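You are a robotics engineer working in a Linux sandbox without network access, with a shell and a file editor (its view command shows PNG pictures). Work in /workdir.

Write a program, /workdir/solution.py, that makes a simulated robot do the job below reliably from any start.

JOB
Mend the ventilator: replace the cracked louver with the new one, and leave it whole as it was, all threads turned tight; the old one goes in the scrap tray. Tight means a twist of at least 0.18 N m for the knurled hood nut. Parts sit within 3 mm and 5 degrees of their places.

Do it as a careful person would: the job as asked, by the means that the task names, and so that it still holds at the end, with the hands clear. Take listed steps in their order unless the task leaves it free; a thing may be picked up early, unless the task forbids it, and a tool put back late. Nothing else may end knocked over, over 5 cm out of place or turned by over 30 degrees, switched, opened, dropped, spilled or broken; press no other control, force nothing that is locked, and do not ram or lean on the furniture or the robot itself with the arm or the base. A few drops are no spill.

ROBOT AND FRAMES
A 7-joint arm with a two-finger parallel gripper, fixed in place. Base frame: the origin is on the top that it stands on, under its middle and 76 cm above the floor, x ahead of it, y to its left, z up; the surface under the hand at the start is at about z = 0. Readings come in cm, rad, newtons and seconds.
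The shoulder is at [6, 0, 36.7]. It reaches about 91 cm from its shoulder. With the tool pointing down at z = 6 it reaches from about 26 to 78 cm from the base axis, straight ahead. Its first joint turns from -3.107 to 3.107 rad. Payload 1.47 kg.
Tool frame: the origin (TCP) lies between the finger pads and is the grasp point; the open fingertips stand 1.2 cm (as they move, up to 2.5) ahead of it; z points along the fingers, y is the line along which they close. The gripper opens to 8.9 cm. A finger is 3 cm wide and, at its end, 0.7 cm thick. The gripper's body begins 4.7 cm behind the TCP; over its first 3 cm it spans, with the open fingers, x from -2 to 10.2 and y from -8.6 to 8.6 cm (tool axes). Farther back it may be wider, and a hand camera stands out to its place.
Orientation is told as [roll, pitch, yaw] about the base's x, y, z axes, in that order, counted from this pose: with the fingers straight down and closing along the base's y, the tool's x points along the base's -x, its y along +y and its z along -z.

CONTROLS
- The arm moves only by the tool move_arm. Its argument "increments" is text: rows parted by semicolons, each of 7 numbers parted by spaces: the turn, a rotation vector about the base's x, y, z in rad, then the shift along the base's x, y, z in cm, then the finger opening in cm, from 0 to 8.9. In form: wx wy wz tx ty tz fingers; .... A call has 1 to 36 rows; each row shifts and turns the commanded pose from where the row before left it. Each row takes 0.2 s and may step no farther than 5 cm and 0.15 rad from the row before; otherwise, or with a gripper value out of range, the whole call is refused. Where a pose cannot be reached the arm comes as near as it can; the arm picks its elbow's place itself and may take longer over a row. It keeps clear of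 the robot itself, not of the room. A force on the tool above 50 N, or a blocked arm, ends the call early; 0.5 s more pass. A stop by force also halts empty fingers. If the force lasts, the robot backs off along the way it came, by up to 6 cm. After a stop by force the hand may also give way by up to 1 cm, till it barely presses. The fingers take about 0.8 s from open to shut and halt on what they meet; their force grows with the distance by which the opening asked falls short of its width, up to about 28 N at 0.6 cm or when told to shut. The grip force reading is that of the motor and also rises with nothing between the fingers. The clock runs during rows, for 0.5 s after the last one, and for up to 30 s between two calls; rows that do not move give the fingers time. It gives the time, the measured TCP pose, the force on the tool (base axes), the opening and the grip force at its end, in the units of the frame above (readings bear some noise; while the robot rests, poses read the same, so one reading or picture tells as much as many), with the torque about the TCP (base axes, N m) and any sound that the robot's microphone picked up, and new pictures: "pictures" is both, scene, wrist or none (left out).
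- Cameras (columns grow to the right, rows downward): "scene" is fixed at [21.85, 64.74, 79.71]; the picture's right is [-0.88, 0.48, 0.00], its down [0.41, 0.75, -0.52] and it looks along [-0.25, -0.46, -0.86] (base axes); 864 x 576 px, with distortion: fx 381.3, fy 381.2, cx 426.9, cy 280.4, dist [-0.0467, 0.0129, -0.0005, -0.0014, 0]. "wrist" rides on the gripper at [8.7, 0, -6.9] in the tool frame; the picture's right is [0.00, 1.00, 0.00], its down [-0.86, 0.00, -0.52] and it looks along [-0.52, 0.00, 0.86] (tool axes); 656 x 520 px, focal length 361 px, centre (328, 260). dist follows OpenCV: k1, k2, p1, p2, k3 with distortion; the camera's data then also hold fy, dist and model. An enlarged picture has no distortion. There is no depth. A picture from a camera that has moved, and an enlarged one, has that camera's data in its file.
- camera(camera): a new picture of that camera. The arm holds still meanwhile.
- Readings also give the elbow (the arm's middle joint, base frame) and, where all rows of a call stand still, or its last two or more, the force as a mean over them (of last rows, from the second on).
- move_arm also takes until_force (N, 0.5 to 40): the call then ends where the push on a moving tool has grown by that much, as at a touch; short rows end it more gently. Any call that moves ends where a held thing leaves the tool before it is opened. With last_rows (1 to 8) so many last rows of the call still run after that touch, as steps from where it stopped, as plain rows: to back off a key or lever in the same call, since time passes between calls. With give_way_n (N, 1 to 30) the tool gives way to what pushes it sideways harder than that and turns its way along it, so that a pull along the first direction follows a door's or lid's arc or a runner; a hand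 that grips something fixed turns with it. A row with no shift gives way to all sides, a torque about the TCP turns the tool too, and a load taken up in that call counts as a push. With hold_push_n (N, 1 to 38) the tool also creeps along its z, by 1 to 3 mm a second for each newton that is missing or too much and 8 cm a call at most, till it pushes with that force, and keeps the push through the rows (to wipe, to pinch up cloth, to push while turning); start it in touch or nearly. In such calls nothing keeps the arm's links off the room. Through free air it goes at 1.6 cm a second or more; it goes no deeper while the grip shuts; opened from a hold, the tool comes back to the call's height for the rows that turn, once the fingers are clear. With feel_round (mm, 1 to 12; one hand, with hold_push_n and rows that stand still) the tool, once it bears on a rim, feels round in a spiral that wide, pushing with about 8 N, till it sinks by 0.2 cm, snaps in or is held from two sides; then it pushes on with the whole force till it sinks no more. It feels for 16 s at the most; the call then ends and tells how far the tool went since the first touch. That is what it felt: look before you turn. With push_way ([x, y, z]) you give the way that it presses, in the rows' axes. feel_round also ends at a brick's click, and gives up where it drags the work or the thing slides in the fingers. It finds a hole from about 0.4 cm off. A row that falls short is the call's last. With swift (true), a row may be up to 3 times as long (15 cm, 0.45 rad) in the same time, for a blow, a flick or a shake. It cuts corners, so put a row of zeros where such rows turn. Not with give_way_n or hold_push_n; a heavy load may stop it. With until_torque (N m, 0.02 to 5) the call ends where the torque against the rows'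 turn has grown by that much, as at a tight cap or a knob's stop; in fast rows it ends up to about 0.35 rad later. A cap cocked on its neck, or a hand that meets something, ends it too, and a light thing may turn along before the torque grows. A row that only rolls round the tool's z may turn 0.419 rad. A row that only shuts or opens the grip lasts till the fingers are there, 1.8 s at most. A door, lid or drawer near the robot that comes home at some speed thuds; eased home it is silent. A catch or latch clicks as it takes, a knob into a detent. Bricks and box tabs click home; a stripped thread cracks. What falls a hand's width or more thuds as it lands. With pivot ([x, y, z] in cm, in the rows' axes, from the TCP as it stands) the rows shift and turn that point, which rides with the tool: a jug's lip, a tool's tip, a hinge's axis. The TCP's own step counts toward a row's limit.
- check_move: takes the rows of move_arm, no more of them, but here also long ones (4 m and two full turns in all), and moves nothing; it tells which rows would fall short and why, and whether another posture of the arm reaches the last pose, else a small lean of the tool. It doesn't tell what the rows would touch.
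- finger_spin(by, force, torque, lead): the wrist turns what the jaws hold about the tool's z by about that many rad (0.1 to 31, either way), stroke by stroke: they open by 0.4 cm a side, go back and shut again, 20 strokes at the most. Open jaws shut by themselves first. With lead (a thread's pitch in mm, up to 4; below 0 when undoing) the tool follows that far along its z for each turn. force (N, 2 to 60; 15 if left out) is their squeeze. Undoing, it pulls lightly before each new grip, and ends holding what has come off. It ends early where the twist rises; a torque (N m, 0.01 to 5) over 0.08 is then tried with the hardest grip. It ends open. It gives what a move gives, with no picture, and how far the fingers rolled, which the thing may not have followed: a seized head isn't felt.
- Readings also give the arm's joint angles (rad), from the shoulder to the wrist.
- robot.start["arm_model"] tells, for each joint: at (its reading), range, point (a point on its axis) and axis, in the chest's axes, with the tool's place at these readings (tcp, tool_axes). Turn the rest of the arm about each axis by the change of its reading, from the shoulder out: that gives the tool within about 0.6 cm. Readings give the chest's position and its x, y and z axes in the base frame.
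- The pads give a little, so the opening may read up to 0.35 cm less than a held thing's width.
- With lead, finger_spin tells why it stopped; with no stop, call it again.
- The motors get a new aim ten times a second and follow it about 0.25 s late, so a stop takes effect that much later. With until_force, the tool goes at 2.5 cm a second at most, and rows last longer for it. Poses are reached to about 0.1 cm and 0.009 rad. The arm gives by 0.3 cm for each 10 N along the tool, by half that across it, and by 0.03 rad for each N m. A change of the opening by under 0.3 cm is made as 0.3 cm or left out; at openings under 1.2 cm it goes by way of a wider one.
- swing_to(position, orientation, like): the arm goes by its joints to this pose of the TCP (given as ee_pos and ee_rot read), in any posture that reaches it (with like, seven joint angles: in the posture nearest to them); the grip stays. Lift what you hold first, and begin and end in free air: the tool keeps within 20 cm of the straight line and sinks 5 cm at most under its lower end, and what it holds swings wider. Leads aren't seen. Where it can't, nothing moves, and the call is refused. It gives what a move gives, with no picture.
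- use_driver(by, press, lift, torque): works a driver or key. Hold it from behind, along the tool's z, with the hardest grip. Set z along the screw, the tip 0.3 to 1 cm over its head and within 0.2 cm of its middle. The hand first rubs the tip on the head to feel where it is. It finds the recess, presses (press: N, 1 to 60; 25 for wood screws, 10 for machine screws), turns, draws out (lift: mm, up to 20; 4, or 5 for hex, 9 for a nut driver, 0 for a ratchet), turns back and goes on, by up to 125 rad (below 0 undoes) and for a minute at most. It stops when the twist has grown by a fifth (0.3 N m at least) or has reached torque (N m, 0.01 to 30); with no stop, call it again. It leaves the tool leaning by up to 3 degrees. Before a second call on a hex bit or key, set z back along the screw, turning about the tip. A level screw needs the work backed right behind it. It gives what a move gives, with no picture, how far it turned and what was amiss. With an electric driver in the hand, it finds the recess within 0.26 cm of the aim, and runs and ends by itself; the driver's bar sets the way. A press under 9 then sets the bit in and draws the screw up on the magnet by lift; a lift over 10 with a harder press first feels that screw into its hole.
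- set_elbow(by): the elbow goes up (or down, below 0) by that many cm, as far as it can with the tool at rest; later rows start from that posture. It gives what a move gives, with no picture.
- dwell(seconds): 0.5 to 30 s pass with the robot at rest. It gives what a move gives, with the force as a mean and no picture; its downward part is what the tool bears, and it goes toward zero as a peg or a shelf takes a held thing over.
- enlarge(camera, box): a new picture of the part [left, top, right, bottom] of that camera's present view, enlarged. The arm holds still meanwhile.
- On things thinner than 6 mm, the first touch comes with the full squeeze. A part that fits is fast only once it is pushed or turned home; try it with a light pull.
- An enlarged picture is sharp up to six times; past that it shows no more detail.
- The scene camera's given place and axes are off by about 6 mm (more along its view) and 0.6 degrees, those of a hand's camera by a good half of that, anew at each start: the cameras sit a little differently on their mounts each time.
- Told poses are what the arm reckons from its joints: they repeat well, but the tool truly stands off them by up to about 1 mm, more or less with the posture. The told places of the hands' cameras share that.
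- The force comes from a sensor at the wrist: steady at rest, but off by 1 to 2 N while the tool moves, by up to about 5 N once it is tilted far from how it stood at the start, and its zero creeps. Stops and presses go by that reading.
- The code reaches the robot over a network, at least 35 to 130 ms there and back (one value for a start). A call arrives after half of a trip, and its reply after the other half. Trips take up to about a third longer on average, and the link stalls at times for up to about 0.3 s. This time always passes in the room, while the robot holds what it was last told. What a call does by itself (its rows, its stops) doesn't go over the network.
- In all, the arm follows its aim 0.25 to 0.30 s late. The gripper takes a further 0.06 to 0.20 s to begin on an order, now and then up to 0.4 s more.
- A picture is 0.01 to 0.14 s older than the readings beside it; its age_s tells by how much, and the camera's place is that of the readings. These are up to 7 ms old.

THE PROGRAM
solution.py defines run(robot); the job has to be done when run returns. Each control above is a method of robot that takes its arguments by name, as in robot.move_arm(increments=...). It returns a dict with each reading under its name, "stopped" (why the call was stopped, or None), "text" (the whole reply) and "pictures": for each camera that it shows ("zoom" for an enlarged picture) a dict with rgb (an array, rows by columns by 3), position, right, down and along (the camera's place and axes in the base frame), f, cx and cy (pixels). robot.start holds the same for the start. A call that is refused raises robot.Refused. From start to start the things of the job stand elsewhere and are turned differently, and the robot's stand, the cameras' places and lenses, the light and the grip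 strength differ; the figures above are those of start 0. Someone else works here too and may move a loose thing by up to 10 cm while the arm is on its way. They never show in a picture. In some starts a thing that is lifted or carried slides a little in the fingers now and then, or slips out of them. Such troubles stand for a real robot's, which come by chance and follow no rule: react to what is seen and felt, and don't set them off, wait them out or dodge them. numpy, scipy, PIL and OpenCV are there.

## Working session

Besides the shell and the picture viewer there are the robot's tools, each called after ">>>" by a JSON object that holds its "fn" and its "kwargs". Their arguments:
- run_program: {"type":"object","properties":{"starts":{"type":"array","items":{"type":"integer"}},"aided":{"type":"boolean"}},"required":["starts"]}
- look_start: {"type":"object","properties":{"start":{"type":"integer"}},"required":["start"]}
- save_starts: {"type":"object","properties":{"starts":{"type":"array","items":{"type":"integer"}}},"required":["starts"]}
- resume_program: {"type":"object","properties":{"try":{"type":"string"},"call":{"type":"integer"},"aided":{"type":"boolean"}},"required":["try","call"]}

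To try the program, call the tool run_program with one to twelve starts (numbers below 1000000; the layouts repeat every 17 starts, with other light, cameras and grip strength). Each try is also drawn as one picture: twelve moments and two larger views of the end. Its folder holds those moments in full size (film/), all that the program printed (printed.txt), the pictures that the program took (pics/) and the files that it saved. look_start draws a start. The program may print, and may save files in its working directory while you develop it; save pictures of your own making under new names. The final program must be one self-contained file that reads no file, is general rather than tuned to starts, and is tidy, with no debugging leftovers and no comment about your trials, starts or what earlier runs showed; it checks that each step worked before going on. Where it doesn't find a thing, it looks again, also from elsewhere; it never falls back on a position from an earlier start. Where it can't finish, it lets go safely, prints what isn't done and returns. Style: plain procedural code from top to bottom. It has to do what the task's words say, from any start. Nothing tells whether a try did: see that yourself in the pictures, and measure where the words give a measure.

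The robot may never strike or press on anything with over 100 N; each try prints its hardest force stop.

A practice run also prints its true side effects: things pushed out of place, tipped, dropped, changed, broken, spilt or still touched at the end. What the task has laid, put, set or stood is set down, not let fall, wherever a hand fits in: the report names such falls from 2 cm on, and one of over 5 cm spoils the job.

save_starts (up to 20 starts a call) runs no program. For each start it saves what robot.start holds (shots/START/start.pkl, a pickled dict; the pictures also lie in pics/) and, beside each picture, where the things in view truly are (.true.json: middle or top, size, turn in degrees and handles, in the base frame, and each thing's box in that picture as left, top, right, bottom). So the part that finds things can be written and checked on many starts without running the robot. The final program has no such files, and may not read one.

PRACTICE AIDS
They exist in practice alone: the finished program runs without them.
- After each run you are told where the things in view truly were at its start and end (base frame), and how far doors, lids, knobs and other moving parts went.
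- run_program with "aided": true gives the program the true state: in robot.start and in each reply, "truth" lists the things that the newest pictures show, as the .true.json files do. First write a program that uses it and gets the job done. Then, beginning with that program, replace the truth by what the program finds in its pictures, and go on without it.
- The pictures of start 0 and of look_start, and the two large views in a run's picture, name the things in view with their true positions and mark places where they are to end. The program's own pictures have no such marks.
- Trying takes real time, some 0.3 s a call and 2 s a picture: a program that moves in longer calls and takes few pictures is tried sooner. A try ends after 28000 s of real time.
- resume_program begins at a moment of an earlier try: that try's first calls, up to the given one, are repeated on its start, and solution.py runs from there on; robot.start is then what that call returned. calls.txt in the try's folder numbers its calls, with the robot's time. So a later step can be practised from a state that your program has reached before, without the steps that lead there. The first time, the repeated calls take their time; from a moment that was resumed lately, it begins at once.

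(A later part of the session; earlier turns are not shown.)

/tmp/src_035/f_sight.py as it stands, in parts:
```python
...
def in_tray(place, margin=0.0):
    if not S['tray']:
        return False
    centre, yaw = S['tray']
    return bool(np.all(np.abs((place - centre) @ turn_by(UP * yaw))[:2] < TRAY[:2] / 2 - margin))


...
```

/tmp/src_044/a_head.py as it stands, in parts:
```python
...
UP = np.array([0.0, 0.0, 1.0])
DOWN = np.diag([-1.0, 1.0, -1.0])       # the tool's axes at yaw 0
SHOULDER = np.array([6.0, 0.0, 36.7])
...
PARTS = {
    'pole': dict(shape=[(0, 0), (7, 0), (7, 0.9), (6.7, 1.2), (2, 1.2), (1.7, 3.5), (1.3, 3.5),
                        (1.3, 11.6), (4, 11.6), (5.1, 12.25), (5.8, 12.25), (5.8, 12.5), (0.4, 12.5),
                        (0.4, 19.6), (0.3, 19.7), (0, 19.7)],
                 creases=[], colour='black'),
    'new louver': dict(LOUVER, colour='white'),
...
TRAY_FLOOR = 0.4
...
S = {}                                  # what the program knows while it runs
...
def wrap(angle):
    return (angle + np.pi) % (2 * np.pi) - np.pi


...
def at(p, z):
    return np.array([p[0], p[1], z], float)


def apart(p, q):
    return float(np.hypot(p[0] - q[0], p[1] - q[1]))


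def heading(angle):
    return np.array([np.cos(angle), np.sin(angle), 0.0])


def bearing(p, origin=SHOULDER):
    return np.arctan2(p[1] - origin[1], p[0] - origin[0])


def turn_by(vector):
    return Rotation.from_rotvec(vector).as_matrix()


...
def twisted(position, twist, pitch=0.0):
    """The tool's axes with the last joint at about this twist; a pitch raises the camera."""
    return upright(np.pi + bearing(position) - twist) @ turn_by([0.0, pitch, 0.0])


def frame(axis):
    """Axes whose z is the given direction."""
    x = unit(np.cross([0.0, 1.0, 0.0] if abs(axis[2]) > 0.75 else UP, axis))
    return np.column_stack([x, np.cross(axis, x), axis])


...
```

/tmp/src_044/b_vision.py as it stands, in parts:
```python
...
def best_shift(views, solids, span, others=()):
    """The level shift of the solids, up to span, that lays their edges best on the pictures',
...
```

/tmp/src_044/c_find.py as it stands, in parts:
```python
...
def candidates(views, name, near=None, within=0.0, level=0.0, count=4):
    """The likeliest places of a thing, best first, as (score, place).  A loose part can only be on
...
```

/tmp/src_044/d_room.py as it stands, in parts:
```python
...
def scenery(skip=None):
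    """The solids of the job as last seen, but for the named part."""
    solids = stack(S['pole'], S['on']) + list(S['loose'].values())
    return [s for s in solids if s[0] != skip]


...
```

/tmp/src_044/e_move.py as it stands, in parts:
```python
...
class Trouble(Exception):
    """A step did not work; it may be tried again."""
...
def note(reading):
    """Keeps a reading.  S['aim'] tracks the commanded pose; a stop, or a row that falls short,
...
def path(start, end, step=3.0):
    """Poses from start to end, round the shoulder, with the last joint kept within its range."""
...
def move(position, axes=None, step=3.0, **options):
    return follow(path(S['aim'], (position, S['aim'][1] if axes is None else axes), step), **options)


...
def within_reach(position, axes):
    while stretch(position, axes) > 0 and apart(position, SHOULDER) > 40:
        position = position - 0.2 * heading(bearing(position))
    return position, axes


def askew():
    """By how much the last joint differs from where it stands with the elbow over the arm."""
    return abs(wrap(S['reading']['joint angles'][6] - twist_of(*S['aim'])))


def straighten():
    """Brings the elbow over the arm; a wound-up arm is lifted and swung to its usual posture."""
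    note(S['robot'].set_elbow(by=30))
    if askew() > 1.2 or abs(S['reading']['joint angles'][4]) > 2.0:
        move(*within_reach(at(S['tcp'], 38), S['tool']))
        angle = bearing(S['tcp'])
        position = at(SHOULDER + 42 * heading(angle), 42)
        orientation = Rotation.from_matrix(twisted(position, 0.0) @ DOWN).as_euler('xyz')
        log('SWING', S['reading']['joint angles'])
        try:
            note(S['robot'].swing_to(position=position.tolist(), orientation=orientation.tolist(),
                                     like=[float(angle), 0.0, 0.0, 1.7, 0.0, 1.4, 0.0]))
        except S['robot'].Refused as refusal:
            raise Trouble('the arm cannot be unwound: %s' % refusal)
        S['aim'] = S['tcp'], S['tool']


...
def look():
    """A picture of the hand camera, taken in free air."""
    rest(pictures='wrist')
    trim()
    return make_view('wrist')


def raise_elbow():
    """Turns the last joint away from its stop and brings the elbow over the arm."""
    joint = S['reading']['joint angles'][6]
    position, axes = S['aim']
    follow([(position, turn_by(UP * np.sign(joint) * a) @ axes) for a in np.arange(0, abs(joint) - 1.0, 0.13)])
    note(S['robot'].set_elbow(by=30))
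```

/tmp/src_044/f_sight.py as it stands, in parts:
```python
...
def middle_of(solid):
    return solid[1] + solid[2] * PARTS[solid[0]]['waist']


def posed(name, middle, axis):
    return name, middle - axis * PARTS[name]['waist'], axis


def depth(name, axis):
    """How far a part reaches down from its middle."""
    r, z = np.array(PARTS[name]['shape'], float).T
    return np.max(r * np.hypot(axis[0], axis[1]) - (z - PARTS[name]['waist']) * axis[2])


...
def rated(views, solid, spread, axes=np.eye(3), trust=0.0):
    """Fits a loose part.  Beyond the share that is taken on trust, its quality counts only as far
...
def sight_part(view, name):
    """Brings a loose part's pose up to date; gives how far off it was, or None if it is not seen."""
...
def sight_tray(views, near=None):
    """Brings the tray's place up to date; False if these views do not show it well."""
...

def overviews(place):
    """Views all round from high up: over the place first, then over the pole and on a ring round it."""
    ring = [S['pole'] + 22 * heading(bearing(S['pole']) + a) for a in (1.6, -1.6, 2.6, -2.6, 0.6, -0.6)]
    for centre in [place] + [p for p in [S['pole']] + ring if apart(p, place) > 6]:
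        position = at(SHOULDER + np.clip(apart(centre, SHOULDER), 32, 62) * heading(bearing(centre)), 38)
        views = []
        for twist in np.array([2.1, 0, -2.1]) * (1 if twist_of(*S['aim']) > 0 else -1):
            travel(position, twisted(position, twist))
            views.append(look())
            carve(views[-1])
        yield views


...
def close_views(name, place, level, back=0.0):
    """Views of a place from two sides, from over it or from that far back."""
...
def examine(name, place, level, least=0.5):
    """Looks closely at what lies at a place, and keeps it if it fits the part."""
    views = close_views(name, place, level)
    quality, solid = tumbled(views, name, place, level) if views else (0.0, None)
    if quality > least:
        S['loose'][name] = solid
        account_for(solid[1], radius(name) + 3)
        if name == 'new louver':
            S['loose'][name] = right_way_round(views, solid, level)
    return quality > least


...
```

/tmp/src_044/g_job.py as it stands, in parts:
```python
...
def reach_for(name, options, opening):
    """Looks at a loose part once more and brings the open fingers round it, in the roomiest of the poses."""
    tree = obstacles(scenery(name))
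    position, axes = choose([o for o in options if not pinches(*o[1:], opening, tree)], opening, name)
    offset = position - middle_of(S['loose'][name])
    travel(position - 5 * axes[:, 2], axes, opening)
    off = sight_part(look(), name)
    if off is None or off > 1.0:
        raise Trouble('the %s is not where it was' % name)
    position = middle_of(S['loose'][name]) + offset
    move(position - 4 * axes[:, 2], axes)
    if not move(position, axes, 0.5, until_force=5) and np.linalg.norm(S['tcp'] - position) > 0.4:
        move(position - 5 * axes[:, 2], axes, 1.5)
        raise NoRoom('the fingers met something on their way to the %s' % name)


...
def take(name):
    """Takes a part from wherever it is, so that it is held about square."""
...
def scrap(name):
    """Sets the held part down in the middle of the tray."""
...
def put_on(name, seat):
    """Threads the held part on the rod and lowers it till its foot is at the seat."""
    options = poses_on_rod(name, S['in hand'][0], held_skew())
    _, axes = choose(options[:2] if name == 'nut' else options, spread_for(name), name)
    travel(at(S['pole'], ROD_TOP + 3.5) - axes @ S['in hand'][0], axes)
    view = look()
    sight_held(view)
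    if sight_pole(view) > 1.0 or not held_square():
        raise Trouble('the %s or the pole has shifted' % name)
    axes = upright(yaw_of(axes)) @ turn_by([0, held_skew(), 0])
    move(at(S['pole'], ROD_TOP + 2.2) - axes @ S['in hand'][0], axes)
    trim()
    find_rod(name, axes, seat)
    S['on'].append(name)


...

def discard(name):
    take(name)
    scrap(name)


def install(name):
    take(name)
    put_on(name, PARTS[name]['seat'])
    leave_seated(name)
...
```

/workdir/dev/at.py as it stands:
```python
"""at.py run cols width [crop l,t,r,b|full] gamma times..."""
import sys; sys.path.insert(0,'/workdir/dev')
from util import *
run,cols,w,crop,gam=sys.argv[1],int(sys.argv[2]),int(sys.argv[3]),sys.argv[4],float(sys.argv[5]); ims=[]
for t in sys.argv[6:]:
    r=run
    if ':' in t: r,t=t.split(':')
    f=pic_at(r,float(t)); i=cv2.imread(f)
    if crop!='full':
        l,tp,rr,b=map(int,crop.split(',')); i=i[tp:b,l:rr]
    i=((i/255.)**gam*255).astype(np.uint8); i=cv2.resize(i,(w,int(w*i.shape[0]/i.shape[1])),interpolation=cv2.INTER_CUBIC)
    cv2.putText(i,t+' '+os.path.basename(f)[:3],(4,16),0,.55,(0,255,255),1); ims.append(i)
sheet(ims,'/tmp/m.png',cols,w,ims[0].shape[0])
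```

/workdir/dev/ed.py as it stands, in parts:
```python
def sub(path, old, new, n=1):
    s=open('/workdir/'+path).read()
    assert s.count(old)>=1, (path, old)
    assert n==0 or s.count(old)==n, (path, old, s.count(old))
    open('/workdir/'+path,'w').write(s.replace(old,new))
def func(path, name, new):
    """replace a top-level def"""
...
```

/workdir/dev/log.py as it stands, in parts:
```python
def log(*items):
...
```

```bash
cd /workdir && cat > /tmp/e.py <<'EOF'
import sys; sys.path.insert(0,'/workdir/dev')
from ed import *
func('src/f_sight.py','tumbled','''
def resting_fits(views, name, spot, floor, tilts):
    """Fits of a part that rests near a spot at these tilts."""
    fits = []
    for tilt in tilts:
        slanted = 0 < tilt < np.pi
        starts = []
        for angle in np.arange(12 if slanted else 1) * np.pi / 6:
            axis = np.cos(tilt) * UP + np.sin(tilt) * heading(angle)
            solid = posed(name, at(spot, floor + depth(name, axis)), axis)
            shift, score = best_shift(views, [solid], 1.8, scenery(name))
            starts.append((score, (name, solid[1] + shift, axis)))
        for _, solid in sorted(starts, key=lambda start: -start[0])[:4]:
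            fits.append(rated(views, solid, [1, 1, 0, 0, 0, 0.2 * slanted]))
    return sorted(fits, key=lambda found: -found[0])


def tumbled(views, name, place, level):
    """The best fit of a part that may lie in any way near a place, or lean or stand on something there."""
    spots = candidates(views, name, place, 5, level, 1)
    if not spots:
        return 0.0, None
    spot = spots[0][1]
    floor = level or TRAY_FLOOR * in_tray(spot) + PARTS['pole']['shape'][3][1] * (apart(spot, S['pole']) < 6.7)
    fits = resting_fits(views, name, spot, floor, PARTS[name]['rests'])
    log('tumbled', name, [(round(q, 2), *middle_of(s).round(1), *s[2].round(2)) for q, s in fits[:5]])
    quality, solid = fits[0]
    if quality < 0.7:
        quality = max(quality, np.mean([rated([view], solid, [0.1, 0.1])[0] for view in views]) - 0.05)
        log('  singly', quality)
        raised = [resting_fits(views, name, spot, floor + z, [0])[0] for z in (1.2, 2.4) if quality < 0.5]
        for _, start in fits[:4] + raised:
            for _ in range(2):
                free, start = rated(views, start, [1, 1, 0.5, 0.2, 0.2], frame(start[2]))
            log('  free', free, middle_of(start), start[2])
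            if free > quality + 0.15 and -0.3 < middle_of(start)[2] - depth(name, start[2]) - level < 3:
                quality, solid = free - 0.1, start
    return quality, solid
''')
EOF
python3 /tmp/e.py && time python3 dev/t_find.py 045_start0 045_start1 045_start10 045_start11 045_start2 045_start3 045_start4 045_start5 045_start6 045_start7 045_start8 045_start9 042_start12 035_start125 036_start125 037_start125 > /tmp/find.txt 2>&1; awk '{print}' /tmp/find.txt | cut -c1-170 | head -110
```

```text
045_start2  725 nut old 1.02 new 1.02 like [0.93 0.93] ground [1.   0.99] bare 1.00 z [11, 11] mid [36.5 33.4  1.4] ax [0. 0. 1.]
045_start0  677 new  old 1.02 new 1.02 like [0.91 0.87] ground [1. 1.] bare 0.89 z [11, 11] mid [39.6 38.   2.7] ax [-0.94  0.35  0.  ]
045_start6  937 nut old 1.00 new 1.00 like [0.81 0.91] ground [1.   0.98] bare 1.00 z [11, 11] mid [42.8 43.8  1.4] ax [0. 0. 1.]
045_start5  439 crac old 0.99 new 0.99 like [0.98 0.98] ground [0.7  0.73] bare 1.00 z [11, 11] mid [62.9  4.7  2.7] ax [-0.3   0.95  0.  ]
045_start0  629 new  old 0.98 new 0.98 like [0.98 0.92] ground [1.   0.99] bare 0.95 z [11, 11] mid [36.4 31.5  1.7] ax [0. 0. 1.]
045_start7  697 hood old 0.98 new 0.98 like [0.99 0.98] ground [1. 1.] bare 1.00 z [11, 11] mid [66.2  8.1  2.5] ax [0. 0. 1.]
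042_start12   62 new  old 0.96 new 0.97 like [0.98 0.96] ground [1. 1.] bare 1.00 z [11, 11] mid [23.2 24.7  1.7] ax [0. 0. 1.]
042_start12  344 new  old 0.97 new 0.97 like [0.91 0.9 ] ground [1. 1.] bare 1.00 z [11, 11] mid [36.8 36.2  2.7] ax [-0.99 -0.14  0.  ]
042_start12  462 new  old 0.96 new 0.96 like [0.91 0.9 ] ground [1. 1.] bare 1.00 z [11, 11] mid [36.7 36.2  2.7] ax [-0.99 -0.14  0.  ]
045_start11  459 hood old 0.96 new 0.96 like [0.99 0.99] ground [1. 1.] bare 1.00 z [11, 11] mid [37.9 43.9  2.5] ax [0. 0. 1.]
045_start2  464 crac old 0.95 new 0.95 like [0.96 0.96] ground [0.73 0.71] bare 1.00 z [11, 11] mid [40.3 51.4  1.7] ax [0. 0. 1.]
042_start12  383 new  old 0.95 new 0.95 like [0.9 0.9] ground [1. 1.] bare 1.00 z [11, 11] mid [36.7 36.2  2.7] ax [-0.99 -0.14  0.  ]
045_start2  644 hood old 0.95 new 0.95 like [0.99 0.99] ground [1. 1.] bare 1.00 z [11, 11] mid [29.4 46.2  2.5] ax [0. 0. 1.]
042_start12  266 new  old 0.95 new 0.95 like [0.91 0.9 ] ground [1. 1.] bare 1.00 z [11, 11] mid [36.8 36.2  2.7] ax [-0.99 -0.14  0.  ]
045_start0  712 new  old 0.95 new 0.94 like [0.98 0.97] ground [1. 1.] bare 0.87 z [11, 11] mid [39.1 38.3  1.7] ax [0. 0. 1.]
042_start12  423 new  old 0.94 new 0.94 like [0.9 0.9] ground [1. 1.] bare 1.00 z [11, 11] mid [36.8 36.2  2.7] ax [-0.99 -0.14  0.  ]
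045_start7  389 crac old 0.93 new 0.93 like [0.96 0.93] ground [0.71 0.82] bare 0.97 z [11, 17] mid [ 63.8 -11.7   1.7] ax [0. 0. 1.]
045_start0  492 crac old 0.93 new 0.93 like [0.98 0.98] ground [1.   0.97] bare 0.04 z [11, 11] mid [59.6 45.   2.1] ax [0. 0. 1.]
045_start7  538 new  old 0.93 new 0.93 like [0.93 0.91] ground [1.   0.99] bare 0.96 z [11, 11] mid [ 57.5 -23.1   2.7] ax [0.35 0.94 0.  ]
042_start12  227 new  old 0.93 new 0.93 like [0.91 0.9 ] ground [1. 1.] bare 1.00 z [11, 11] mid [36.8 36.2  2.7] ax [0.99 0.14 0.  ]
045_start7  774 nut old 0.93 new 0.93 like [0.84 0.88] ground [1. 1.] bare 1.00 z [11, 11] mid [41.9  5.9  1.4] ax [0. 0. 1.]
035_start125  555 nut old 0.56 new 0.92 like [0.84 0.92] ground [0.98 0.99] bare 0.60 z [11, 11] mid [56.6 45.8  1.7] ax [-0.64  0.77  0.  ]
042_start12  147 new  old 0.92 new 0.92 like [0.91 0.9 ] ground [1. 1.] bare 1.00 z [11, 11] mid [36.8 36.2  2.7] ax [-0.99 -0.14  0.  ]
045_start7  280 nut old 0.93 new 0.92 like [0.87 0.88] ground [1. 1.] bare 1.00 z [11, 11] mid [59.7  8.   1.4] ax [0. 0. 1.]
045_start9  381 new  old 0.92 new 0.92 like [0.99 0.99] ground [1. 1.] bare 0.52 z [11, 11] mid [23.4 35.   1.7] ax [0. 0. 1.]
045_start0  570 new  old 0.91 new 0.91 like [0.97 0.98] ground [1. 1.] bare 0.58 z [11, 11] mid [34.1 37.6  1.7] ax [0. 0. 1.]
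045_start5  351 hood old 0.90 new 0.90 like [0.96 0.99] ground [0.61 0.96] bare 1.00 z [11, 11] mid [68.1 16.2  2.5] ax [0. 0. 1.]
042_start12  187 new  old 0.89 new 0.89 like [0.91 0.9 ] ground [1. 1.] bare 1.00 z [11, 11] mid [36.8 36.2  2.7] ax [-0.99 -0.14  0.  ]
045_start6  804 hood old 0.89 new 0.89 like [1.   0.99] ground [1. 1.] bare 1.00 z [11, 11] mid [30.1 22.   2.5] ax [0. 0. 1.]
035_start125  223 nut old 0.49 new 0.89 like [0.84 0.89] ground [0.99 0.98] bare 0.60 z [11, 11] mid [56.6 45.8  1.7] ax [-0.65  0.76  0.  ]
045_start11  346 crac old 0.88 new 0.88 like [0.97 0.96] ground [0.89 0.95] bare 1.00 z [11, 11] mid [46.1 33.2  1.7] ax [0. 0. 1.]
045_start6  328 hood old 0.39 new 0.88 like [0.97 0.96] ground [0.97 0.76] bare 0.86 z [11, 11] mid [52.7 46.1  3.9] ax [-0.24  0.22  0.95]
045_start6  233 hood old 0.28 new 0.88 like [0.98 0.98] ground [0.94 0.94] bare 0.86 z [11, 11] mid [52.6 46.1  3.9] ax [-0.25  0.22  0.94]
045_start6  386 hood old 0.42 new 0.88 like [0.98 0.93] ground [0.93 0.65] bare 0.86 z [11, 11] mid [52.6 46.1  3.9] ax [-0.24  0.22  0.94]
045_start10  225 hood old 0.87 new 0.87 like [0.99 0.88] ground [0.77 0.47] bare 0.92 z [11, 11] mid [55.5 -6.6  2.5] ax [0. 0. 1.]
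042_start12   43 new  old 0.70 new 0.87 like [0.98 0.94] ground [1. 1.] bare 1.00 z [11, 11] mid [28.1 21.6  1.7] ax [0. 0. 1.]
045_start2  378 hood old 0.87 new 0.87 like [0.99 0.97] ground [1.   0.84] bare 1.00 z [11, 11] mid [34.1 47.6  2.5] ax [0. 0. 1.]
045_start9  479 hood old 0.87 new 0.87 like [0.98 0.98] ground [1.   0.88] bare 1.00 z [11, 11] mid [39.9 53.9  2.5] ax [0. 0. 1.]
045_start0  212 nut old 0.87 new 0.87 like [0.84 0.86] ground [0.93 0.97] bare 0.92 z [32, 32] mid [15.4 23.2  0.9] ax [ 0.  0. -1.]
042_start12  305 new  old 0.86 new 0.86 like [0.9 0.9] ground [1. 1.] bare 1.00 z [11, 11] mid [36.8 36.2  2.7] ax [0.99 0.14 0.  ]
045_start6  544 hood old 0.41 new 0.86 like [0.98 0.98] ground [0.94 0.88] bare 0.86 z [11, 11] mid [52.7 46.1  3.9] ax [-0.24  0.22  0.95]
045_start5  596 new  old 0.86 new 0.86 like [0.89 0.94] ground [0.73 0.6 ] bare 1.00 z [11, 11] mid [56.2 41.8  2.7] ax [-0.3   0.95  0.  ]
037_start125  224 nut old 0.84 new 0.84 like [0.84 0.88] ground [0.99 0.98] bare 0.60 z [11, 11] mid [56.6 45.8  1.7] ax [-0.64  0.77  0.  ]
045_start5  701 hood old 0.82 new 0.82 like [0.95 0.99] ground [0.64 0.95] bare 1.00 z [11, 11] mid [67.9 16.1  2.5] ax [0. 0. 1.]
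036_start125  223 nut old 0.43 new 0.82 like [0.83 0.88] ground [0.99 0.98] bare 0.60 z [11, 11] mid [56.6 45.8  1.7] ax [-0.64  0.77  0.  ]
045_start2  546 new  old 0.82 new 0.82 like [1.   0.99] ground [0.99 0.96] bare 0.57 z [11, 11] mid [46.1 41.3  1.7] ax [0. 0. 1.]
045_start5  552 new  old 0.25 new 0.80 like [0.94 0.89] ground [0.32 0.22] bare 0.96 z [11, 17] mid [46.5 40.8  2.5] ax [0.18 0.22 0.96]
045_start9  565 nut old 0.80 new 0.80 like [0.71 0.85] ground [1. 1.] bare 1.00 z [11, 11] mid [36.1 40.4  1.4] ax [0. 0. 1.]
045_start8  222 hood old 0.79 new 0.79 like [0.99 0.99] ground [0.97 0.96] bare 1.00 z [11, 11] mid [-0.  79.5  0.7] ax [ 0.  0. -1.]
045_start3 1058 hood old 0.42 new 0.77 like [0.84 0.83] ground [0.69 0.62] bare 0.73 z [11, 11] mid [76.2 -1.3  4.3] ax [-0.01 -0.01  1.  ]
045_start3 1244 hood old 0.37 new 0.76 like [0.85 0.83] ground [0.69 0.61] bare 0.73 z [11, 11] mid [76.2 -1.3  4.3] ax [-0.01 -0.    1.  ]
045_start10  313 crac old 0.76 new 0.76 like [0.98 0.98] ground [0.98 0.98] bare 0.04 z [11, 11] mid [ 66.2 -14.3   2.1] ax [0. 0. 1.]
042_start12  110 new  old 0.69 new 0.75 like [0.91 0.84] ground [1.   0.99] bare 1.00 z [11, 11] mid [36.7 36.2  2.7] ax [-0.99 -0.16  0.  ]
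045_start2  263 nut old 0.74 new 0.74 like [0.87 0.85] ground [0.99 1.  ] bare 1.00 z [11, 11] mid [36.2 34.4  1.7] ax [ 0.03 -1.    0.  ]
045_start3  231 nut old 0.69 new 0.74 like [0.89 0.89] ground [1.   0.99] bare 1.00 z [11, 11] mid [24.7 36.3  1.1] ax [-0.02 -0.01 -1.  ]
045_start6  857 hood old 0.68 new 0.74 like [0.99 0.97] ground [0.85 0.71] bare 1.00 z [11, 11] mid [36.6 24.8  2.5] ax [0. 0. 1.]
045_start0  308 nut old 0.65 new 0.74 like [0.79 0.73] ground [1. 1.] bare 1.00 z [11, 11] mid [35.8 24.2  1.7] ax [ 0.27 -0.96  0.  ]
045_start6  710 new  old 0.56 new 0.72 like [0.9] ground [0.56] bare 0.72 z [11] mid [32.  39.4  1.7] ax [0. 0. 1.]
045_start7  509 new  old 0.72 new 0.72 like [0.93 0.88] ground [0.87 0.94] bare 1.00 z [11, 11] mid [ 60.7 -17.9   2.7] ax [0.66 0.75 0.  ]
045_start11  544 nut old 0.71 new 0.71 like [0.93 0.81] ground [0.99 0.74] bare 1.00 z [17, 24] mid [44.7  2.2  0.9] ax [ 0.  0. -1.]
037_start125  462 nut old 0.71 new 0.71 like [0.91 0.91] ground [1. 1.] bare 1.00 z [11, 11] mid [41.2 63.7  0.9] ax [ 0.  0. -1.]
045_start5  243 nut old 0.70 new 0.70 like [0.93 0.93] ground [0.84 0.57] bare 1.00 z [11, 11] mid [59.8 31.7  1.7] ax [0.59 0.8  0.  ]
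045_start11  587 nut old 0.66 new 0.68 like [0.86 0.85] ground [1.   0.99] bare 1.00 z [11, 11] mid [38.4 30.1  1.7] ax [0.36 0.93 0.  ]
045_start0  266 nut old 0.68 new 0.68 like [0.9  0.95] ground [1.   0.99] bare 1.00 z [11, 11] mid [35.1 22.2  0.9] ax [ 0.  0. -1.]
045_start2  210 nut old 0.62 new 0.68 like [0.93 0.92] ground [1.   0.82] bare 1.00 z [11, 11] mid [41.7 29.9  0.9] ax [ 0.  0. -1.]
045_start3 1092 hood old 0.24 new 0.67 like [0.82 0.89] ground [0.62 0.66] bare 0.73 z [11, 11] mid [76.2 -1.2  4.3] ax [ 0. -0.  1.]
045_start7  202 nut old 0.62 new 0.67 like [0.88 0.92] ground [1. 1.] bare 1.00 z [11, 11] mid [58.7  8.8  1.2] ax [-0.01  0.04 -1.  ]
045_start3  725 hood old 0.24 new 0.67 like [0.82 0.89] ground [0.62 0.65] bare 0.73 z [11, 11] mid [76.1 -1.2  4.2] ax [0. 0. 1.]
045_start0  344 nut old 0.66 new 0.66 like [0.83 0.85] ground [1. 1.] bare 1.00 z [11, 11] mid [35.9 23.8  1.7] ax [ 0.19 -0.68  0.71]
045_start9  209 nut old 0.65 new 0.65 like [0.83 0.85] ground [1. 1.] bare 1.00 z [11, 11] mid [35.9 38.4  1.7] ax [ 0.05 -0.71  0.71]
045_start5  829 nut old 0.64 new 0.64 like [0.95 0.93] ground [0.75 0.57] bare 1.00 z [11, 11] mid [58.7 32.4  1.7] ax [0.59 0.81 0.  ]
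045_start5  789 nut old 0.63 new 0.63 like [0.8  0.92] ground [0.36 0.78] bare 1.00 z [11, 17] mid [40.6 44.   0.9] ax [ 0.  0. -1.]
045_start3  819 hood old 0.32 new 0.62 like [0.83] ground [0.43] bare 0.73 z [11] mid [76.2 -1.2  4.2] ax [ 0.01 -0.    1.  ]
045_start5  204 nut old 0.61 new 0.61 like [0.78 0.84] ground [0.46 0.33] bare 0.87 z [11, 17] mid [50.3 36.4  0.9] ax [ 0.  0. -1.]
045_start7  242 nut old 0.55 new 0.61 like [0.81 0.7 ] ground [1. 1.] bare 1.00 z [11, 11] mid [59.8  7.8  1.7] ax [0.99 0.11 0.  ]
045_start7  594 new  old 0.60 new 0.61 like [0.99 1.  ] ground [0.91 0.99] bare 0.64 z [11, 11] mid [48.7  5.5  1.7] ax [0. 0. 1.]
045_start3 1179 hood old 0.30 new 0.60 like [0.84 0.84] ground [0.68 0.43] bare 0.73 z [11, 11] mid [76.2 -1.2  4.3] ax [ 0.01 -0.    1.  ]
045_start3  608 nut old 0.49 new 0.60 like [0.69 0.81] ground [1.   0.99] bare 0.00 z [11, 11] mid [41.8 41.6  1.7] ax [0.88 0.47 0.  ]
037_start125  503 nut old 0.55 new 0.60 like [0.84 0.8 ] ground [0.99 0.99] bare 1.00 z [11, 11] mid [42.3 44.2  1.7] ax [-0.68 -0.74  0.  ]
045_start0  844 nut old 0.58 new 0.59 like [0.8  0.84] ground [1. 1.] bare 1.00 z [11, 11] mid [37.8 22.5  1.7] ax [ 0.01 -0.71  0.71]
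037_start125  382 nut old 0.61 new 0.59 like [0.34 0.73] ground [0.53 0.73] bare 0.91 z [32, 32] mid [36.9 68.   1.7] ax [-0.37 -0.6   0.71]
045_start3  313 nut old 0.49 new 0.57 like [0.68 0.8 ] ground [1.   0.99] bare 0.00 z [11, 11] mid [41.8 41.6  1.7] ax [0.88 0.47 0.  ]
045_start3  282 nut old 0.40 new 0.57 like [0.74] ground [1.] bare 1.00 z [11] mid [41.7 41.7  1.7] ax [0.89 0.45 0.  ]
037_start125  254 nut old 0.53 new 0.55 like [0.82 0.71] ground [0.97 0.83] bare 1.00 z [11, 11] mid [51.4 49.7  1.7] ax [-0.63  0.78  0.  ]
037_start125  420 nut old 0.47 new 0.47 like [0.16 0.84] ground [0.49 0.99] bare 1.00 z [24, 24] mid [41.3 63.7  1.7] ax [0.09 0.7  0.71]
035_start125  395 nut old 0.42 new 0.45 like [-0.99  0.74] ground [0.   0.57] bare 0.52 z [17, 24] mid [43.3 29.   2.9] ax [ 0.87 -0.5   0.  ]
045_start6  246 hood old 0.44 new 0.44 like [0.76 0.68] ground [0.64 0.36] bare 0.12 z [32, 32] mid [69.4 -7.9  1.6] ax [-0.69  0.06 -0.72]
036_start125  402 nut old 0.38 new 0.38 like [ 0.56 -0.99] ground [0.76 0.  ] bare 0.49 z [24, 24] mid [44.4 30.4  2.9] ax [-0.78  0.63  0.  ]
045_start3 1017 hood old 0.30 new 0.37 like [0.69] ground [0.35] bare 0.22 z [24] mid [43.  -1.6  1.6] ax [ 0.4  -0.57 -0.72]
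045_start6  499 hood old 0.37 new 0.37 like [0.71 0.74] ground [0.67 0.5 ] bare 0.25 z [32, 32] mid [68.1 -6.2  0.7] ax [ 0.  0. -1.]
035_start125  304 nut old 0.37 new 0.37 like [-0.99  0.75] ground [0.   0.67] bare 0.57 z [24, 24] mid [42.9 28.2  2.9] ax [ 0.95 -0.33  0.  ]
045_start3  970 hood old 0.36 new 0.36 like [0.64 0.7 ] ground [0.33 0.29] bare 0.36 z [24, 24] mid [71.8 -8.9  1.6] ax [ 0.31  0.63 -0.72]
045_start3 1103 hood old 0.32 new 0.32 like [0.65 0.68] ground [0.36 0.45] bare 0.16 z [32, 32] mid [42.2 -2.1  1.6] ax [ 0.4  -0.57 -0.72]
045_start6  276 hood old 0.31 new 0.31 like [0.68 0.66] ground [0.39 0.44] bare 0.27 z [32, 32] mid [40.6 10.8  1.6] ax [ 0.7  -0.04 -0.72]
045_start3 1412 hood old 0.31 new 0.31 like [0.55 0.54] ground [0.29 0.14] bare 0.24 z [32, 32] mid [ 66.6 -21.5   1.6] ax [-0.69 -0.13 -0.72]
045_start6  470 hood old 0.30 new 0.30 like [0.61 0.65] ground [0.39 0.36] bare 0.10 z [32, 32] mid [28.6 -8.7  1.6] ax [ 0.62 -0.31 -0.72]
045_start3 1370 hood old 0.29 new 0.29 like [0.59 0.69] ground [0.31 0.42] bare 0.16 z [24, 24] mid [42.4 -2.1  1.6] ax [ 0.34 -0.61 -0.72]
045_start3 1195 hood old 0.29 new 0.29 like [0.7  0.68] ground [0.4  0.34] bare 0.19 z [24, 24] mid [42.9 -1.9  1.6] ax [ 0.56 -0.41 -0.72]
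045_start3  835 hood old 0.29 new 0.29 like [0.7  0.68] ground [0.39 0.34] bare 0.19 z [24, 24] mid [42.9 -1.9  1.6] ax [ 0.55 -0.43 -0.72]
045_start6  315 hood old 0.29 new 0.29 like [0.63 0.53] ground [0.31 0.07] bare 0.15 z [32, 32] mid [40.8  9.6  0.7] ax [ 0.  0. -1.]
045_start3  737 hood old 0.29 new 0.29 like [0.6 0.7] ground [0.32 0.4 ] bare 0.16 z [32, 32] mid [41.2 -2.   1.6] ax [-0.7   0.02 -0.72]
035_start125  321 nut old 0.31 new 0.29 like [-0.67  0.65] ground [0.   0.36] bare 0.48 z [17, 17] mid [44.6 30.9  1.7] ax [ 0.56 -0.83  0.  ]
045_start3  875 hood old 0.29 new 0.28 like [0.47 0.64] ground [0.08 0.26] bare 0.32 z [32, 32] mid [ 65.3 -21.5   1.6] ax [-0.58  0.38 -0.72]
045_start3 1132 hood old 0.28 new 0.28 like [0.69 0.68] ground [0.41 0.25] bare 0.16 z [32, 32] mid [ 48.7 -11.    1.6] ax [-0.41 -0.57 -0.72]
045_start6  460 hood old 0.12 new 0.27 like [0.64 0.76] ground [0.1  0.62] bare 0.29 z [24, 23] mid [46.1  9.  14.1] ax [-0.7  -0.   -0.72]
045_start3 1335 hood old 0.27 new 0.27 like [0.67 0.69] ground [0.43 0.41] bare 0.19 z [24, 32] mid [49.1 -9.   1.6] ax [-0.28  0.64 -0.72]
045_start3 1324 hood old 0.27 new 0.27 like [0.54 0.54] ground [0.22 0.19] bare 0.05 z [32, 32] mid [ 32.  -11.1   1.6] ax [ 0.68 -0.15 -0.72]
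045_start3 1382 hood old 0.26 new 0.26 like [0.63 0.55] ground [0.24 0.2 ] bare 0.05 z [32, 32] mid [ 32.3 -10.8   1.6] ax [ 0.67 -0.21 -0.72]
045_start1  744 nut old 0.26 new 0.26 like [0.63 0.5 ] ground [0.36 0.57] bare 0.76 z [17, 24] mid [ 28.2 -32.6   2.9] ax [ 0.88 -0.47  0.  ]
045_start3  766 hood old 0.26 new 0.26 like [0.69 0.68] ground [0.41 0.31] bare 0.11 z [32, 32] mid [48.4 -9.7  1.6] ax [-0.47  0.51 -0.72]
real	2m57.809s
user	5m28.967s
sys	0m1.765s
```

```bash
cd /workdir && sed -n '/280 DROP/,$p' runs/045_start10/log.txt | cut -c1-200 | head -40; python3 dev/at.py 045_start10 3 520 full 0.8 305 309 313 320 330 340
```

```text
280 DROP cracked louver [68.46 -13.96 18.43] [[[66.30 -14.30 2.10] 0]]
280 TROUBLE the cracked louver left the fingers [68.45 -13.95 14.66] 0.00 
300 pole [52.42 -17.72 0.00 0.00] 0.85
300 on rod cracked louver 0.01 0.00 12.50
300 on rod cracked louver 0.25 0.00 12.72
300 on rod cracked louver 0.15 0.00 13.70
300 spots [[0.96 66.00 -14.50 0.00] [0.57 68.50 -48.50 0.00] [0.36 56.50 -50.00 0.00] [0.27 48.00 -51.00 0.00]]
313 tumbled cracked louver [[0.76 66.20 -14.30 2.10 0.00 0.00 1.00] [0.40 67.20 -14.20 3.10 1.00 0.04 0.00] [0.36 67.10 -13.90 3.10 -0.85 -0.52 0.00] [0.36 67.10 -13.90 3.10 0.85 0.52 0.00] [0.33 67.2
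318 part cracked louver 1.07 0.97 [66.25 -14.31 0.40] [0.00 0.00 1.00]
323 TROUBLE the fingers met something on their way to the cracked louver [66.12 -14.34 8.25] 6.99 
328 part cracked louver 0.94 0.97 [66.41 -14.36 0.40] [0.00 0.00 1.00]
332 TROUBLE the fingers met something on their way to the cracked louver [66.25 -14.32 8.33] 6.99 
339 part cracked louver 0.99 0.98 [66.59 -14.34 0.40] [0.00 0.00 1.00]
343 TROUBLE the fingers met something on their way to the cracked louver [66.62 -14.30 8.38] 6.99 
349 part cracked louver 0.96 0.98 [66.70 -14.38 0.40] [0.00 0.00 1.00]
353 TROUBLE the fingers met something on their way to the cracked louver [66.63 -14.39 8.29] 6.99 
360 part cracked louver 0.98 0.97 [66.90 -14.41 0.40] [0.00 0.00 1.00]
371 part cracked louver 1.01 0.98 [67.04 -14.45 0.40] [0.00 0.00 1.00]
376 TROUBLE the fingers met something on their way to the cracked louver [67.00 -14.38 8.26] 6.99 
380 part cracked louver 1.10 0.98 [67.13 -14.51 0.40] [0.00 0.00 1.00]
389 part cracked louver 1.00 0.98 [67.27 -14.54 0.40] [0.00 0.00 1.00]
393 TROUBLE the fingers met something on their way to the cracked louver [67.22 -14.62 8.32] 6.99 
398 part cracked louver 1.01 0.98 [67.41 -14.56 0.40] [0.00 0.00 1.00]
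407 part cracked louver 0.81 0.98 [67.53 -14.56 0.40] [0.00 0.00 1.00]
411 TROUBLE the fingers met something on their way to the cracked louver [67.42 -14.61 8.30] 6.99 
415 part cracked louver 0.92 0.98 [67.78 -14.68 0.40] [0.00 0.00 1.00]
424 part cracked louver 0.89 0.98 [67.98 -14.69 0.40] [0.00 0.00 1.00]
428 TROUBLE the fingers met something on their way to the cracked louver [67.86 -14.73 8.28] 6.99 
433 part cracked louver 0.89 0.98 [68.23 -14.74 0.40] [0.00 0.00 1.00]
441 part cracked louver 1.08 0.98 [68.32 -14.73 0.40] [0.00 0.00 1.00]
446 TROUBLE the fingers met something on their way to the cracked louver [68.21 -14.65 8.19] 6.99 
```

View /tmp/m.png

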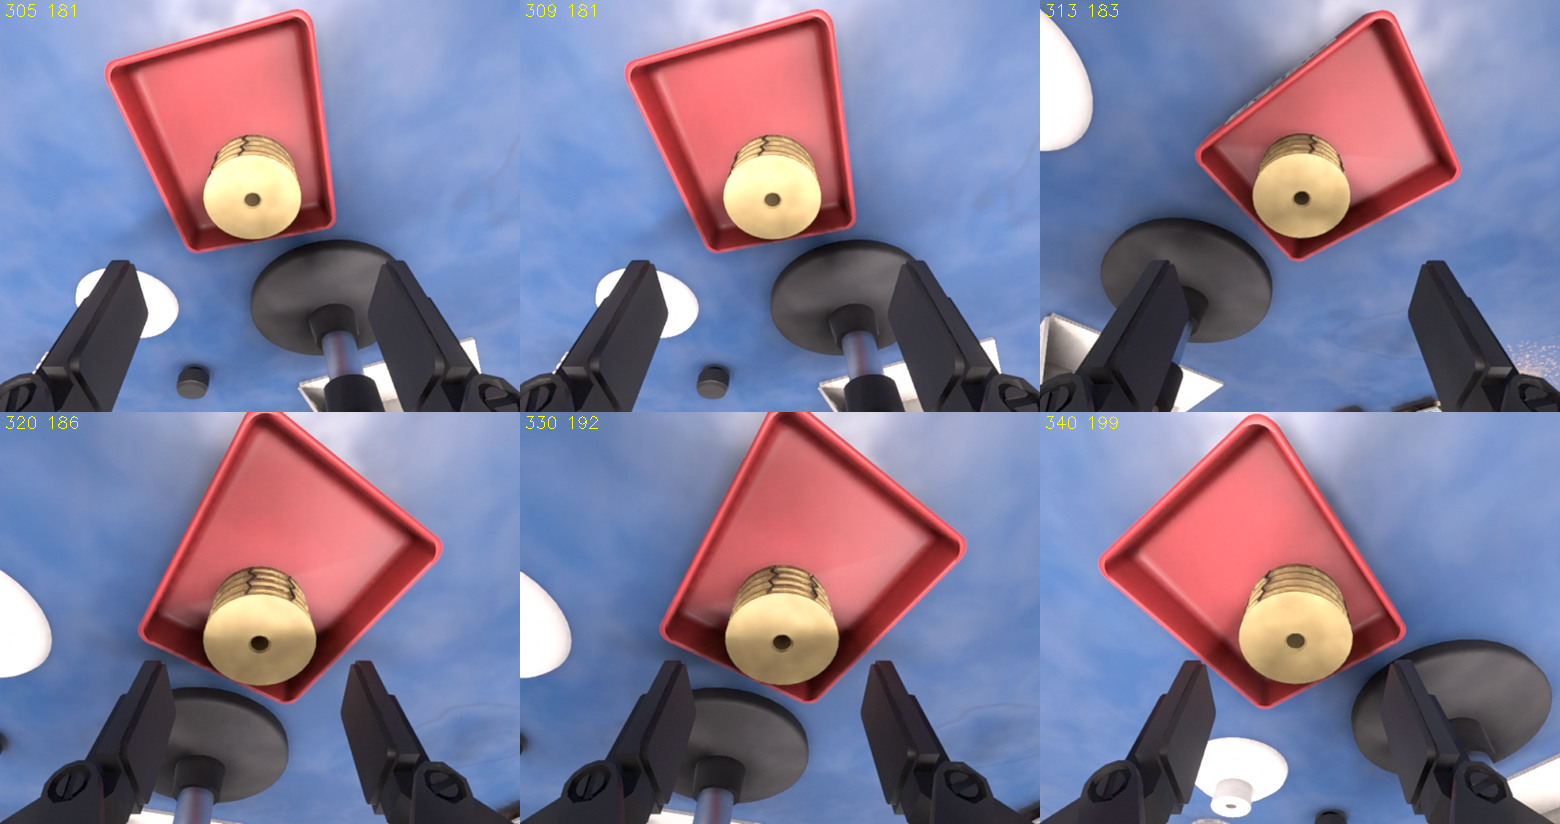

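```bash
cd /workdir && grep -h SWING runs/*/log.txt | head -30; grep -n "SWING\|TROUBLE\|DROP" runs/045_start11/log.txt | cut -c1-200 | tail -24;  awk '$2>560 && $2<640' runs/045_start11/calls.txt | cut -c1-150 | tail -40; cat dev/x_base.py
```

```text
254 SWING [-0.07 1.36 1.40 0.53 1.82 -1.65 -1.63]
246 SWING [-0.04 0.54 1.11 1.46 2.66 -1.43 -2.73]
630 SWING [0.15 0.63 1.02 1.29 2.62 -1.50 -2.75]
633 SWING [0.53 0.48 0.30 1.27 3.00 -1.42 -3.04]
637 SWING [0.53 0.48 0.31 1.26 3.00 -1.42 -3.04]
640 SWING [0.53 0.48 0.31 1.27 3.00 -1.42 -3.04]
643 SWING [0.48 0.49 0.39 1.26 2.96 -1.42 -3.01]
647 SWING [0.48 0.49 0.39 1.26 2.96 -1.42 -3.01]
650 SWING [0.44 0.50 0.46 1.27 2.93 -1.43 -2.98]
653 SWING [0.44 0.50 0.46 1.27 2.93 -1.43 -2.98]
656 SWING [0.40 0.51 0.52 1.27 2.90 -1.43 -2.96]
659 SWING [0.37 0.52 0.58 1.27 2.87 -1.44 -2.94]
270 SWING [0.98 1.06 -0.59 0.46 -2.63 -1.67 3.00]
59:315 TROUBLE the cracked louver left the fingers [55.95 20.84 27.37] 0.00 
89:424 DROP hood [38.01 44.00 5.60] [[[37.90 43.90 1.60] 0]]
90:424 TROUBLE the hood left the fingers [37.94 44.04 8.20] 0.00 
111:509 DROP nut [46.19 24.91 26.06] []
112:509 TROUBLE the nut left the fingers [48.19 22.81 26.14] 0.00 
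164:630 SWING [0.15 0.63 1.02 1.29 2.62 -1.50 -2.75]
165:630 TROUBLE the arm cannot be unwound: it found no way there; nothing moved [40.04 29.85 38.05] 3.36 
166:633 SWING [0.53 0.48 0.30 1.27 3.00 -1.42 -3.04]
167:633 TROUBLE the arm cannot be unwound: it found no way there; nothing moved [39.98 29.89 37.95] 3.36 
171:637 SWING [0.53 0.48 0.31 1.26 3.00 -1.42 -3.04]
172:637 TROUBLE the arm cannot be unwound: it found no way there; nothing moved [39.97 29.89 38.05] 3.36 
176:640 SWING [0.53 0.48 0.31 1.27 3.00 -1.42 -3.04]
177:640 TROUBLE the arm cannot be unwound: it found no way there; nothing moved [39.97 29.89 37.91] 3.36 
178:643 SWING [0.48 0.49 0.39 1.26 2.96 -1.42 -3.01]
179:643 TROUBLE the arm cannot be unwound: it found no way there; nothing moved [39.99 29.89 38.02] 3.36 
183:647 SWING [0.48 0.49 0.39 1.26 2.96 -1.42 -3.01]
184:647 TROUBLE the arm cannot be unwound: it found no way there; nothing moved [39.99 29.89 38.02] 3.36 
188:650 SWING [0.44 0.50 0.46 1.27 2.93 -1.43 -2.98]
189:650 TROUBLE the arm cannot be unwound: it found no way there; nothing moved [40.00 29.90 37.99] 3.36 
190:653 SWING [0.44 0.50 0.46 1.27 2.93 -1.43 -2.98]
191:653 TROUBLE the arm cannot be unwound: it found no way there; nothing moved [40.02 29.88 37.99] 3.36 
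195:656 SWING [0.40 0.51 0.52 1.27 2.90 -1.43 -2.96]
196:656 TROUBLE the arm cannot be unwound: it found no way there; nothing moved [40.02 29.89 38.02] 3.36 
197:659 SWING [0.37 0.52 0.58 1.27 2.87 -1.44 -2.94]
282 581.7 s move_arm
283 582.8 s set_elbow
284 585.9 s move_arm
285 586.7 s move_arm
286 588.9 s check_move
287 591.9 s move_arm
288 592.6 s move_arm
289 593.5 s move_arm
290 595.9 s move_arm
291 597.9 s move_arm
292 600.0 s move_arm
293 600.8 s move_arm
294 601.6 s check_move
295 605.3 s move_arm
296 606.0 s move_arm
297 607.4 s move_arm
298 609.9 s move_arm
299 611.1 s move_arm
300 612.6 s move_arm
301 614.2 s move_arm
302 615.0 s move_arm
303 617.7 s move_arm
304 618.5 s move_arm
305 619.4 s move_arm
306 621.5 s move_arm
307 623.3 s move_arm
308 624.8 s move_arm
309 625.6 s move_arm
310 627.0 s set_elbow
311 629.8 s move_arm
312 630.6 s move_arm
313 632.6 s set_elbow
314 633.4 s move_arm
315 634.2 s move_arm
316 635.0 s move_arm
317 636.0 s set_elbow
318 636.8 s move_arm
319 637.6 s move_arm
320 638.4 s move_arm
321 639.4 s set_elbow
def tr(names=('cover pole', 'knurled hood nut')):
    return [(x['centre'], x['yaw'], x.get('tilt')) for x in S['robot'].camera(camera='scene')['truth'] if x['name'] in names]
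def show(tag):
    r = S['reading']
    print(tag, 'z', r['ee_pos'][2], 'F', r['ft_force'], 'T', r['wrist_torque'][2], 'op', r['opening'], (r['stopped'] or '')[:17], tr())
def withdraw(): pass
```

```bash
cd /workdir && cat > /tmp/e.py <<'EOF'
import sys; sys.path.insert(0,'/workdir/dev')
from ed import *
func('src/e_move.py','straighten','''
def swing_home(reach, level, pitch):
    """Swings the arm by its joints into its usual posture; False if there is no way there."""
    angle = float(bearing(S['tcp']))
    position = at(SHOULDER + reach * heading(angle), level)
    orientation = Rotation.from_matrix(twisted(position, 0.0, pitch) @ DOWN).as_euler('xyz')
    try:
        note(S['robot'].swing_to(position=position.tolist(), orientation=orientation.tolist(),
                                 like=[angle, 0.0, 0.0, 1.7, 0.0, 1.4 - pitch, 0.0]))
    except S['robot'].Refused:
        return False
    S['aim'] = S['tcp'], S['tool']
    return True


def straighten():
    """Brings the elbow over the arm.  A wound-up arm is lifted and swung back, if need be by way
    of a pose with the wrist held straight."""
    note(S['robot'].set_elbow(by=30))
    if askew() > 1.2 or abs(S['reading']['joint angles'][4]) > 2.0:
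        move(*within_reach(at(S['tcp'], 38), S['tool']))
        log('SWING', S['reading']['joint angles'])
        if not (swing_home(42, 42, 0.0) or (swing_home(60, 56, 1.2) and swing_home(42, 42, 0.0))):
            raise Trouble('the arm cannot be unwound')
''')
sub('src/f_sight.py','''def overviews(place):''','''def mind_tray(views, place):
    """A part that lies in or beside the tray may have shifted it."""
    if apart(place, S['tray'][0]) < 12:
        sight_tray(views, S['tray'][0])


def overviews(place):''')
sub('src/f_sight.py','''    views = close_views(name, place, level)
    quality, solid = tumbled(views, name, place, level) if views else (0.0, None)
''','''    views = close_views(name, place, level)
    if not views:
        return False
    mind_tray(views, place)
    quality, solid = tumbled(views, name, place, level)
''')
sub('src/g_job.py','''    off = sight_part(look(), name)
    if off is None or off > 1.0:''','''    view = look()
    mind_tray([view], position)
    off = sight_part(view, name)
    if off is None or off > 1.0:''')
sub('src/g_job.py','''def discard(name):
    take(name)
    scrap(name)''','''def discard(name):
    try:
        take(name)
    except NoRoom:
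        if name in S['loose'] and in_tray(middle_of(S['loose'][name]), 1.5):
            return
        raise
    scrap(name)''')
EOF
python3 /tmp/e.py && cat > dev/x_swing.py <<'EOF'
def run(robot):
    S.clear()
    S.update({'robot': robot, 'opening': 8.9, 'held': None})
    note(robot.start)
    raise_elbow()
    def sw(p, axes, like):
        try:
            note(robot.swing_to(position=list(map(float, p)), orientation=Rotation.from_matrix(axes @ DOWN).as_euler('xyz').tolist(), like=like))
            S['aim'] = S['tcp'], S['tool']
            return True
        except robot.Refused as e:
            print('refused', e)
    J = lambda: np.round(S['reading']['joint angles'], 2)
    for reach, twist, sign in ((45, 0.0, 1), (45, 0.3, -1), (35, 1.5, 1), (55, -1.5, 1), (60, 0.5, -1), (30, -2, -1)):
        a = float(bearing(S['tcp']))
        print('---', reach, twist, sign, swing_home(60, 56, 1.2), J())
        p = at(SHOULDER + 60 * heading(a), 56)
        print('flip', sw(p, twisted(p, twist * 0.3, 0) @ turn_by([0, 0, 0]) if False else twisted(p, 0, 1.2), [a, 0, 0, 1.7, 3.0 * sign, -0.2, -3.0 * np.sign(twist + 1e-3)]), J())
        p = at(SHOULDER + reach * heading(a), 38)
        print('down', sw(p, twisted(p, twist), [a, 0.3, 0, 1.5, 3.0 * sign, -1.4, float(wrap(twist + np.pi + 0.01))]), J())
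        t = S['reading']['clock']
        ok = swing_home(42, 42, 0.0)
        print('direct', ok, J())
        if not ok:
            print('via', swing_home(60, 56, 1.2), J(), S['tcp'])
            print('home', swing_home(42, 42, 0.0), J(), S['tcp'])
        print('time', S['reading']['clock'] - t, S['halt'])
EOF
python3 dev/build.py dev/log.py dev/x_swing.py
```

```text
(no output)
```

>>> {"fn": "run_program", "kwargs": {"starts": [11], "aided": true}}

```text
start 11: the program ran to its end; ended at 76 s after 26 calls; force stops 0; side effects: none; picture: runs/046_start11/film.png
truly, at the start (base frame, cm): cover pole middle [53.2, 16.3, 9.9], turned -120.0 degrees; louver middle [27.0, 21.9, 1.7], turned -7.0 degrees; rain hood middle [53.2, 16.3, 16.9], turned -120.0 degrees; knurled hood nut middle [53.2, 16.3, 19.7], turned -120.0 degrees; cracked louver middle [53.2, 16.3, 14.2], turned -120.0 degrees; scrap tray top [61.9, 35.0, 0.4], turned -135.0 degrees; cover pole leaflet middle [33.5, -21.3, 13.3], turned -121.0 degrees; grey canvas swatch middle [71.6, -11.2, 1.5], turned 135.0 degrees
truly, at the end (base frame, cm): cover pole middle [53.2, 16.3, 9.9], turned -120.0 degrees; louver middle [27.0, 21.9, 1.7], turned -7.0 degrees; rain hood middle [53.2, 16.3, 16.9], turned -120.0 degrees; knurled hood nut middle [53.2, 16.3, 19.7], turned -120.0 degrees; cracked louver middle [53.2, 16.3, 14.2], turned -120.0 degrees; scrap tray top [61.9, 35.0, 0.4], turned -135.0 degrees; cover pole leaflet middle [33.5, -21.3, 13.3], turned -121.0 degrees
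--- 45 0.0 1 True [-0.49 -0.17  0.23  2.19  0.41 -0.08 -0.35]
flip True [ 1.69 -0.78 -1.19  1.81  1.37 -0.98 -1.96]
down True [-0.5   0.47  0.3   1.28  3.01 -1.41 -3.04]
direct True [-0.36 -0.21  0.04  1.99  0.01  1.35 -0.  ]
time 6.4 
--- 45 0.3 -1 True [-0.5  -0.17  0.24  2.19  0.41 -0.09 -0.35]
flip True [-0.28 -0.17 -0.06  2.21 -0.13 -0.1   0.11]
down True [-0.21  0.46 -0.18  1.29 -3.06 -1.4  -2.91]
direct True [-0.28 -0.2  -0.04  1.98 -0.01  1.36  0.01]
time 4.5 
--- 35 1.5 1 True [-0.45 -0.17  0.18  2.2   0.36 -0.1  -0.31]
flip True [ 1.69 -0.78 -1.19  1.81  1.37 -0.97 -1.96]
down True [-1.19  0.13  0.96  1.8   3.03 -1.27 -1.52]
direct True [-0.34 -0.2   0.01  1.99  0.    1.36 -0.  ]
time 4.5 
--- 55 -1.5 1 True [-0.46 -0.17  0.2   2.19  0.4  -0.09 -0.35]
flip True [-0.26 -0.17 -0.07  2.21 -0.1  -0.1   0.09]
down True [-0.58  0.26  0.3   1.57 -0.08  1.32 -1.45]
direct True [-0.32 -0.2   0.    1.98 -0.    1.36  0.  ]
time 2.3999999999999986 
--- 60 0.5 -1 True [-0.48 -0.17  0.21  2.19  0.39 -0.08 -0.34]
flip True [-0.28 -0.17 -0.06  2.21 -0.12 -0.1   0.1 ]
down True [-0.22  0.45 -0.14  1.3   0.06  1.4   0.46]
direct True [-0.31 -0.2  -0.    1.99 -0.    1.35  0.  ]
time 1.6999999999999957 
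--- 30 -2 -1 True [-0.49 -0.17  0.21  2.2   0.33 -0.09 -0.28]
flip True [ 1.09 -0.65 -1.19  2.04 -1.64  0.44  1.14]
down True [-1.08 -0.12  0.69  1.99 -3.06 -1.24  1.04]
direct True [-0.32 -0.2  -0.    1.98  0.    1.36 -0.  ]
time 4.6000000000000085
```

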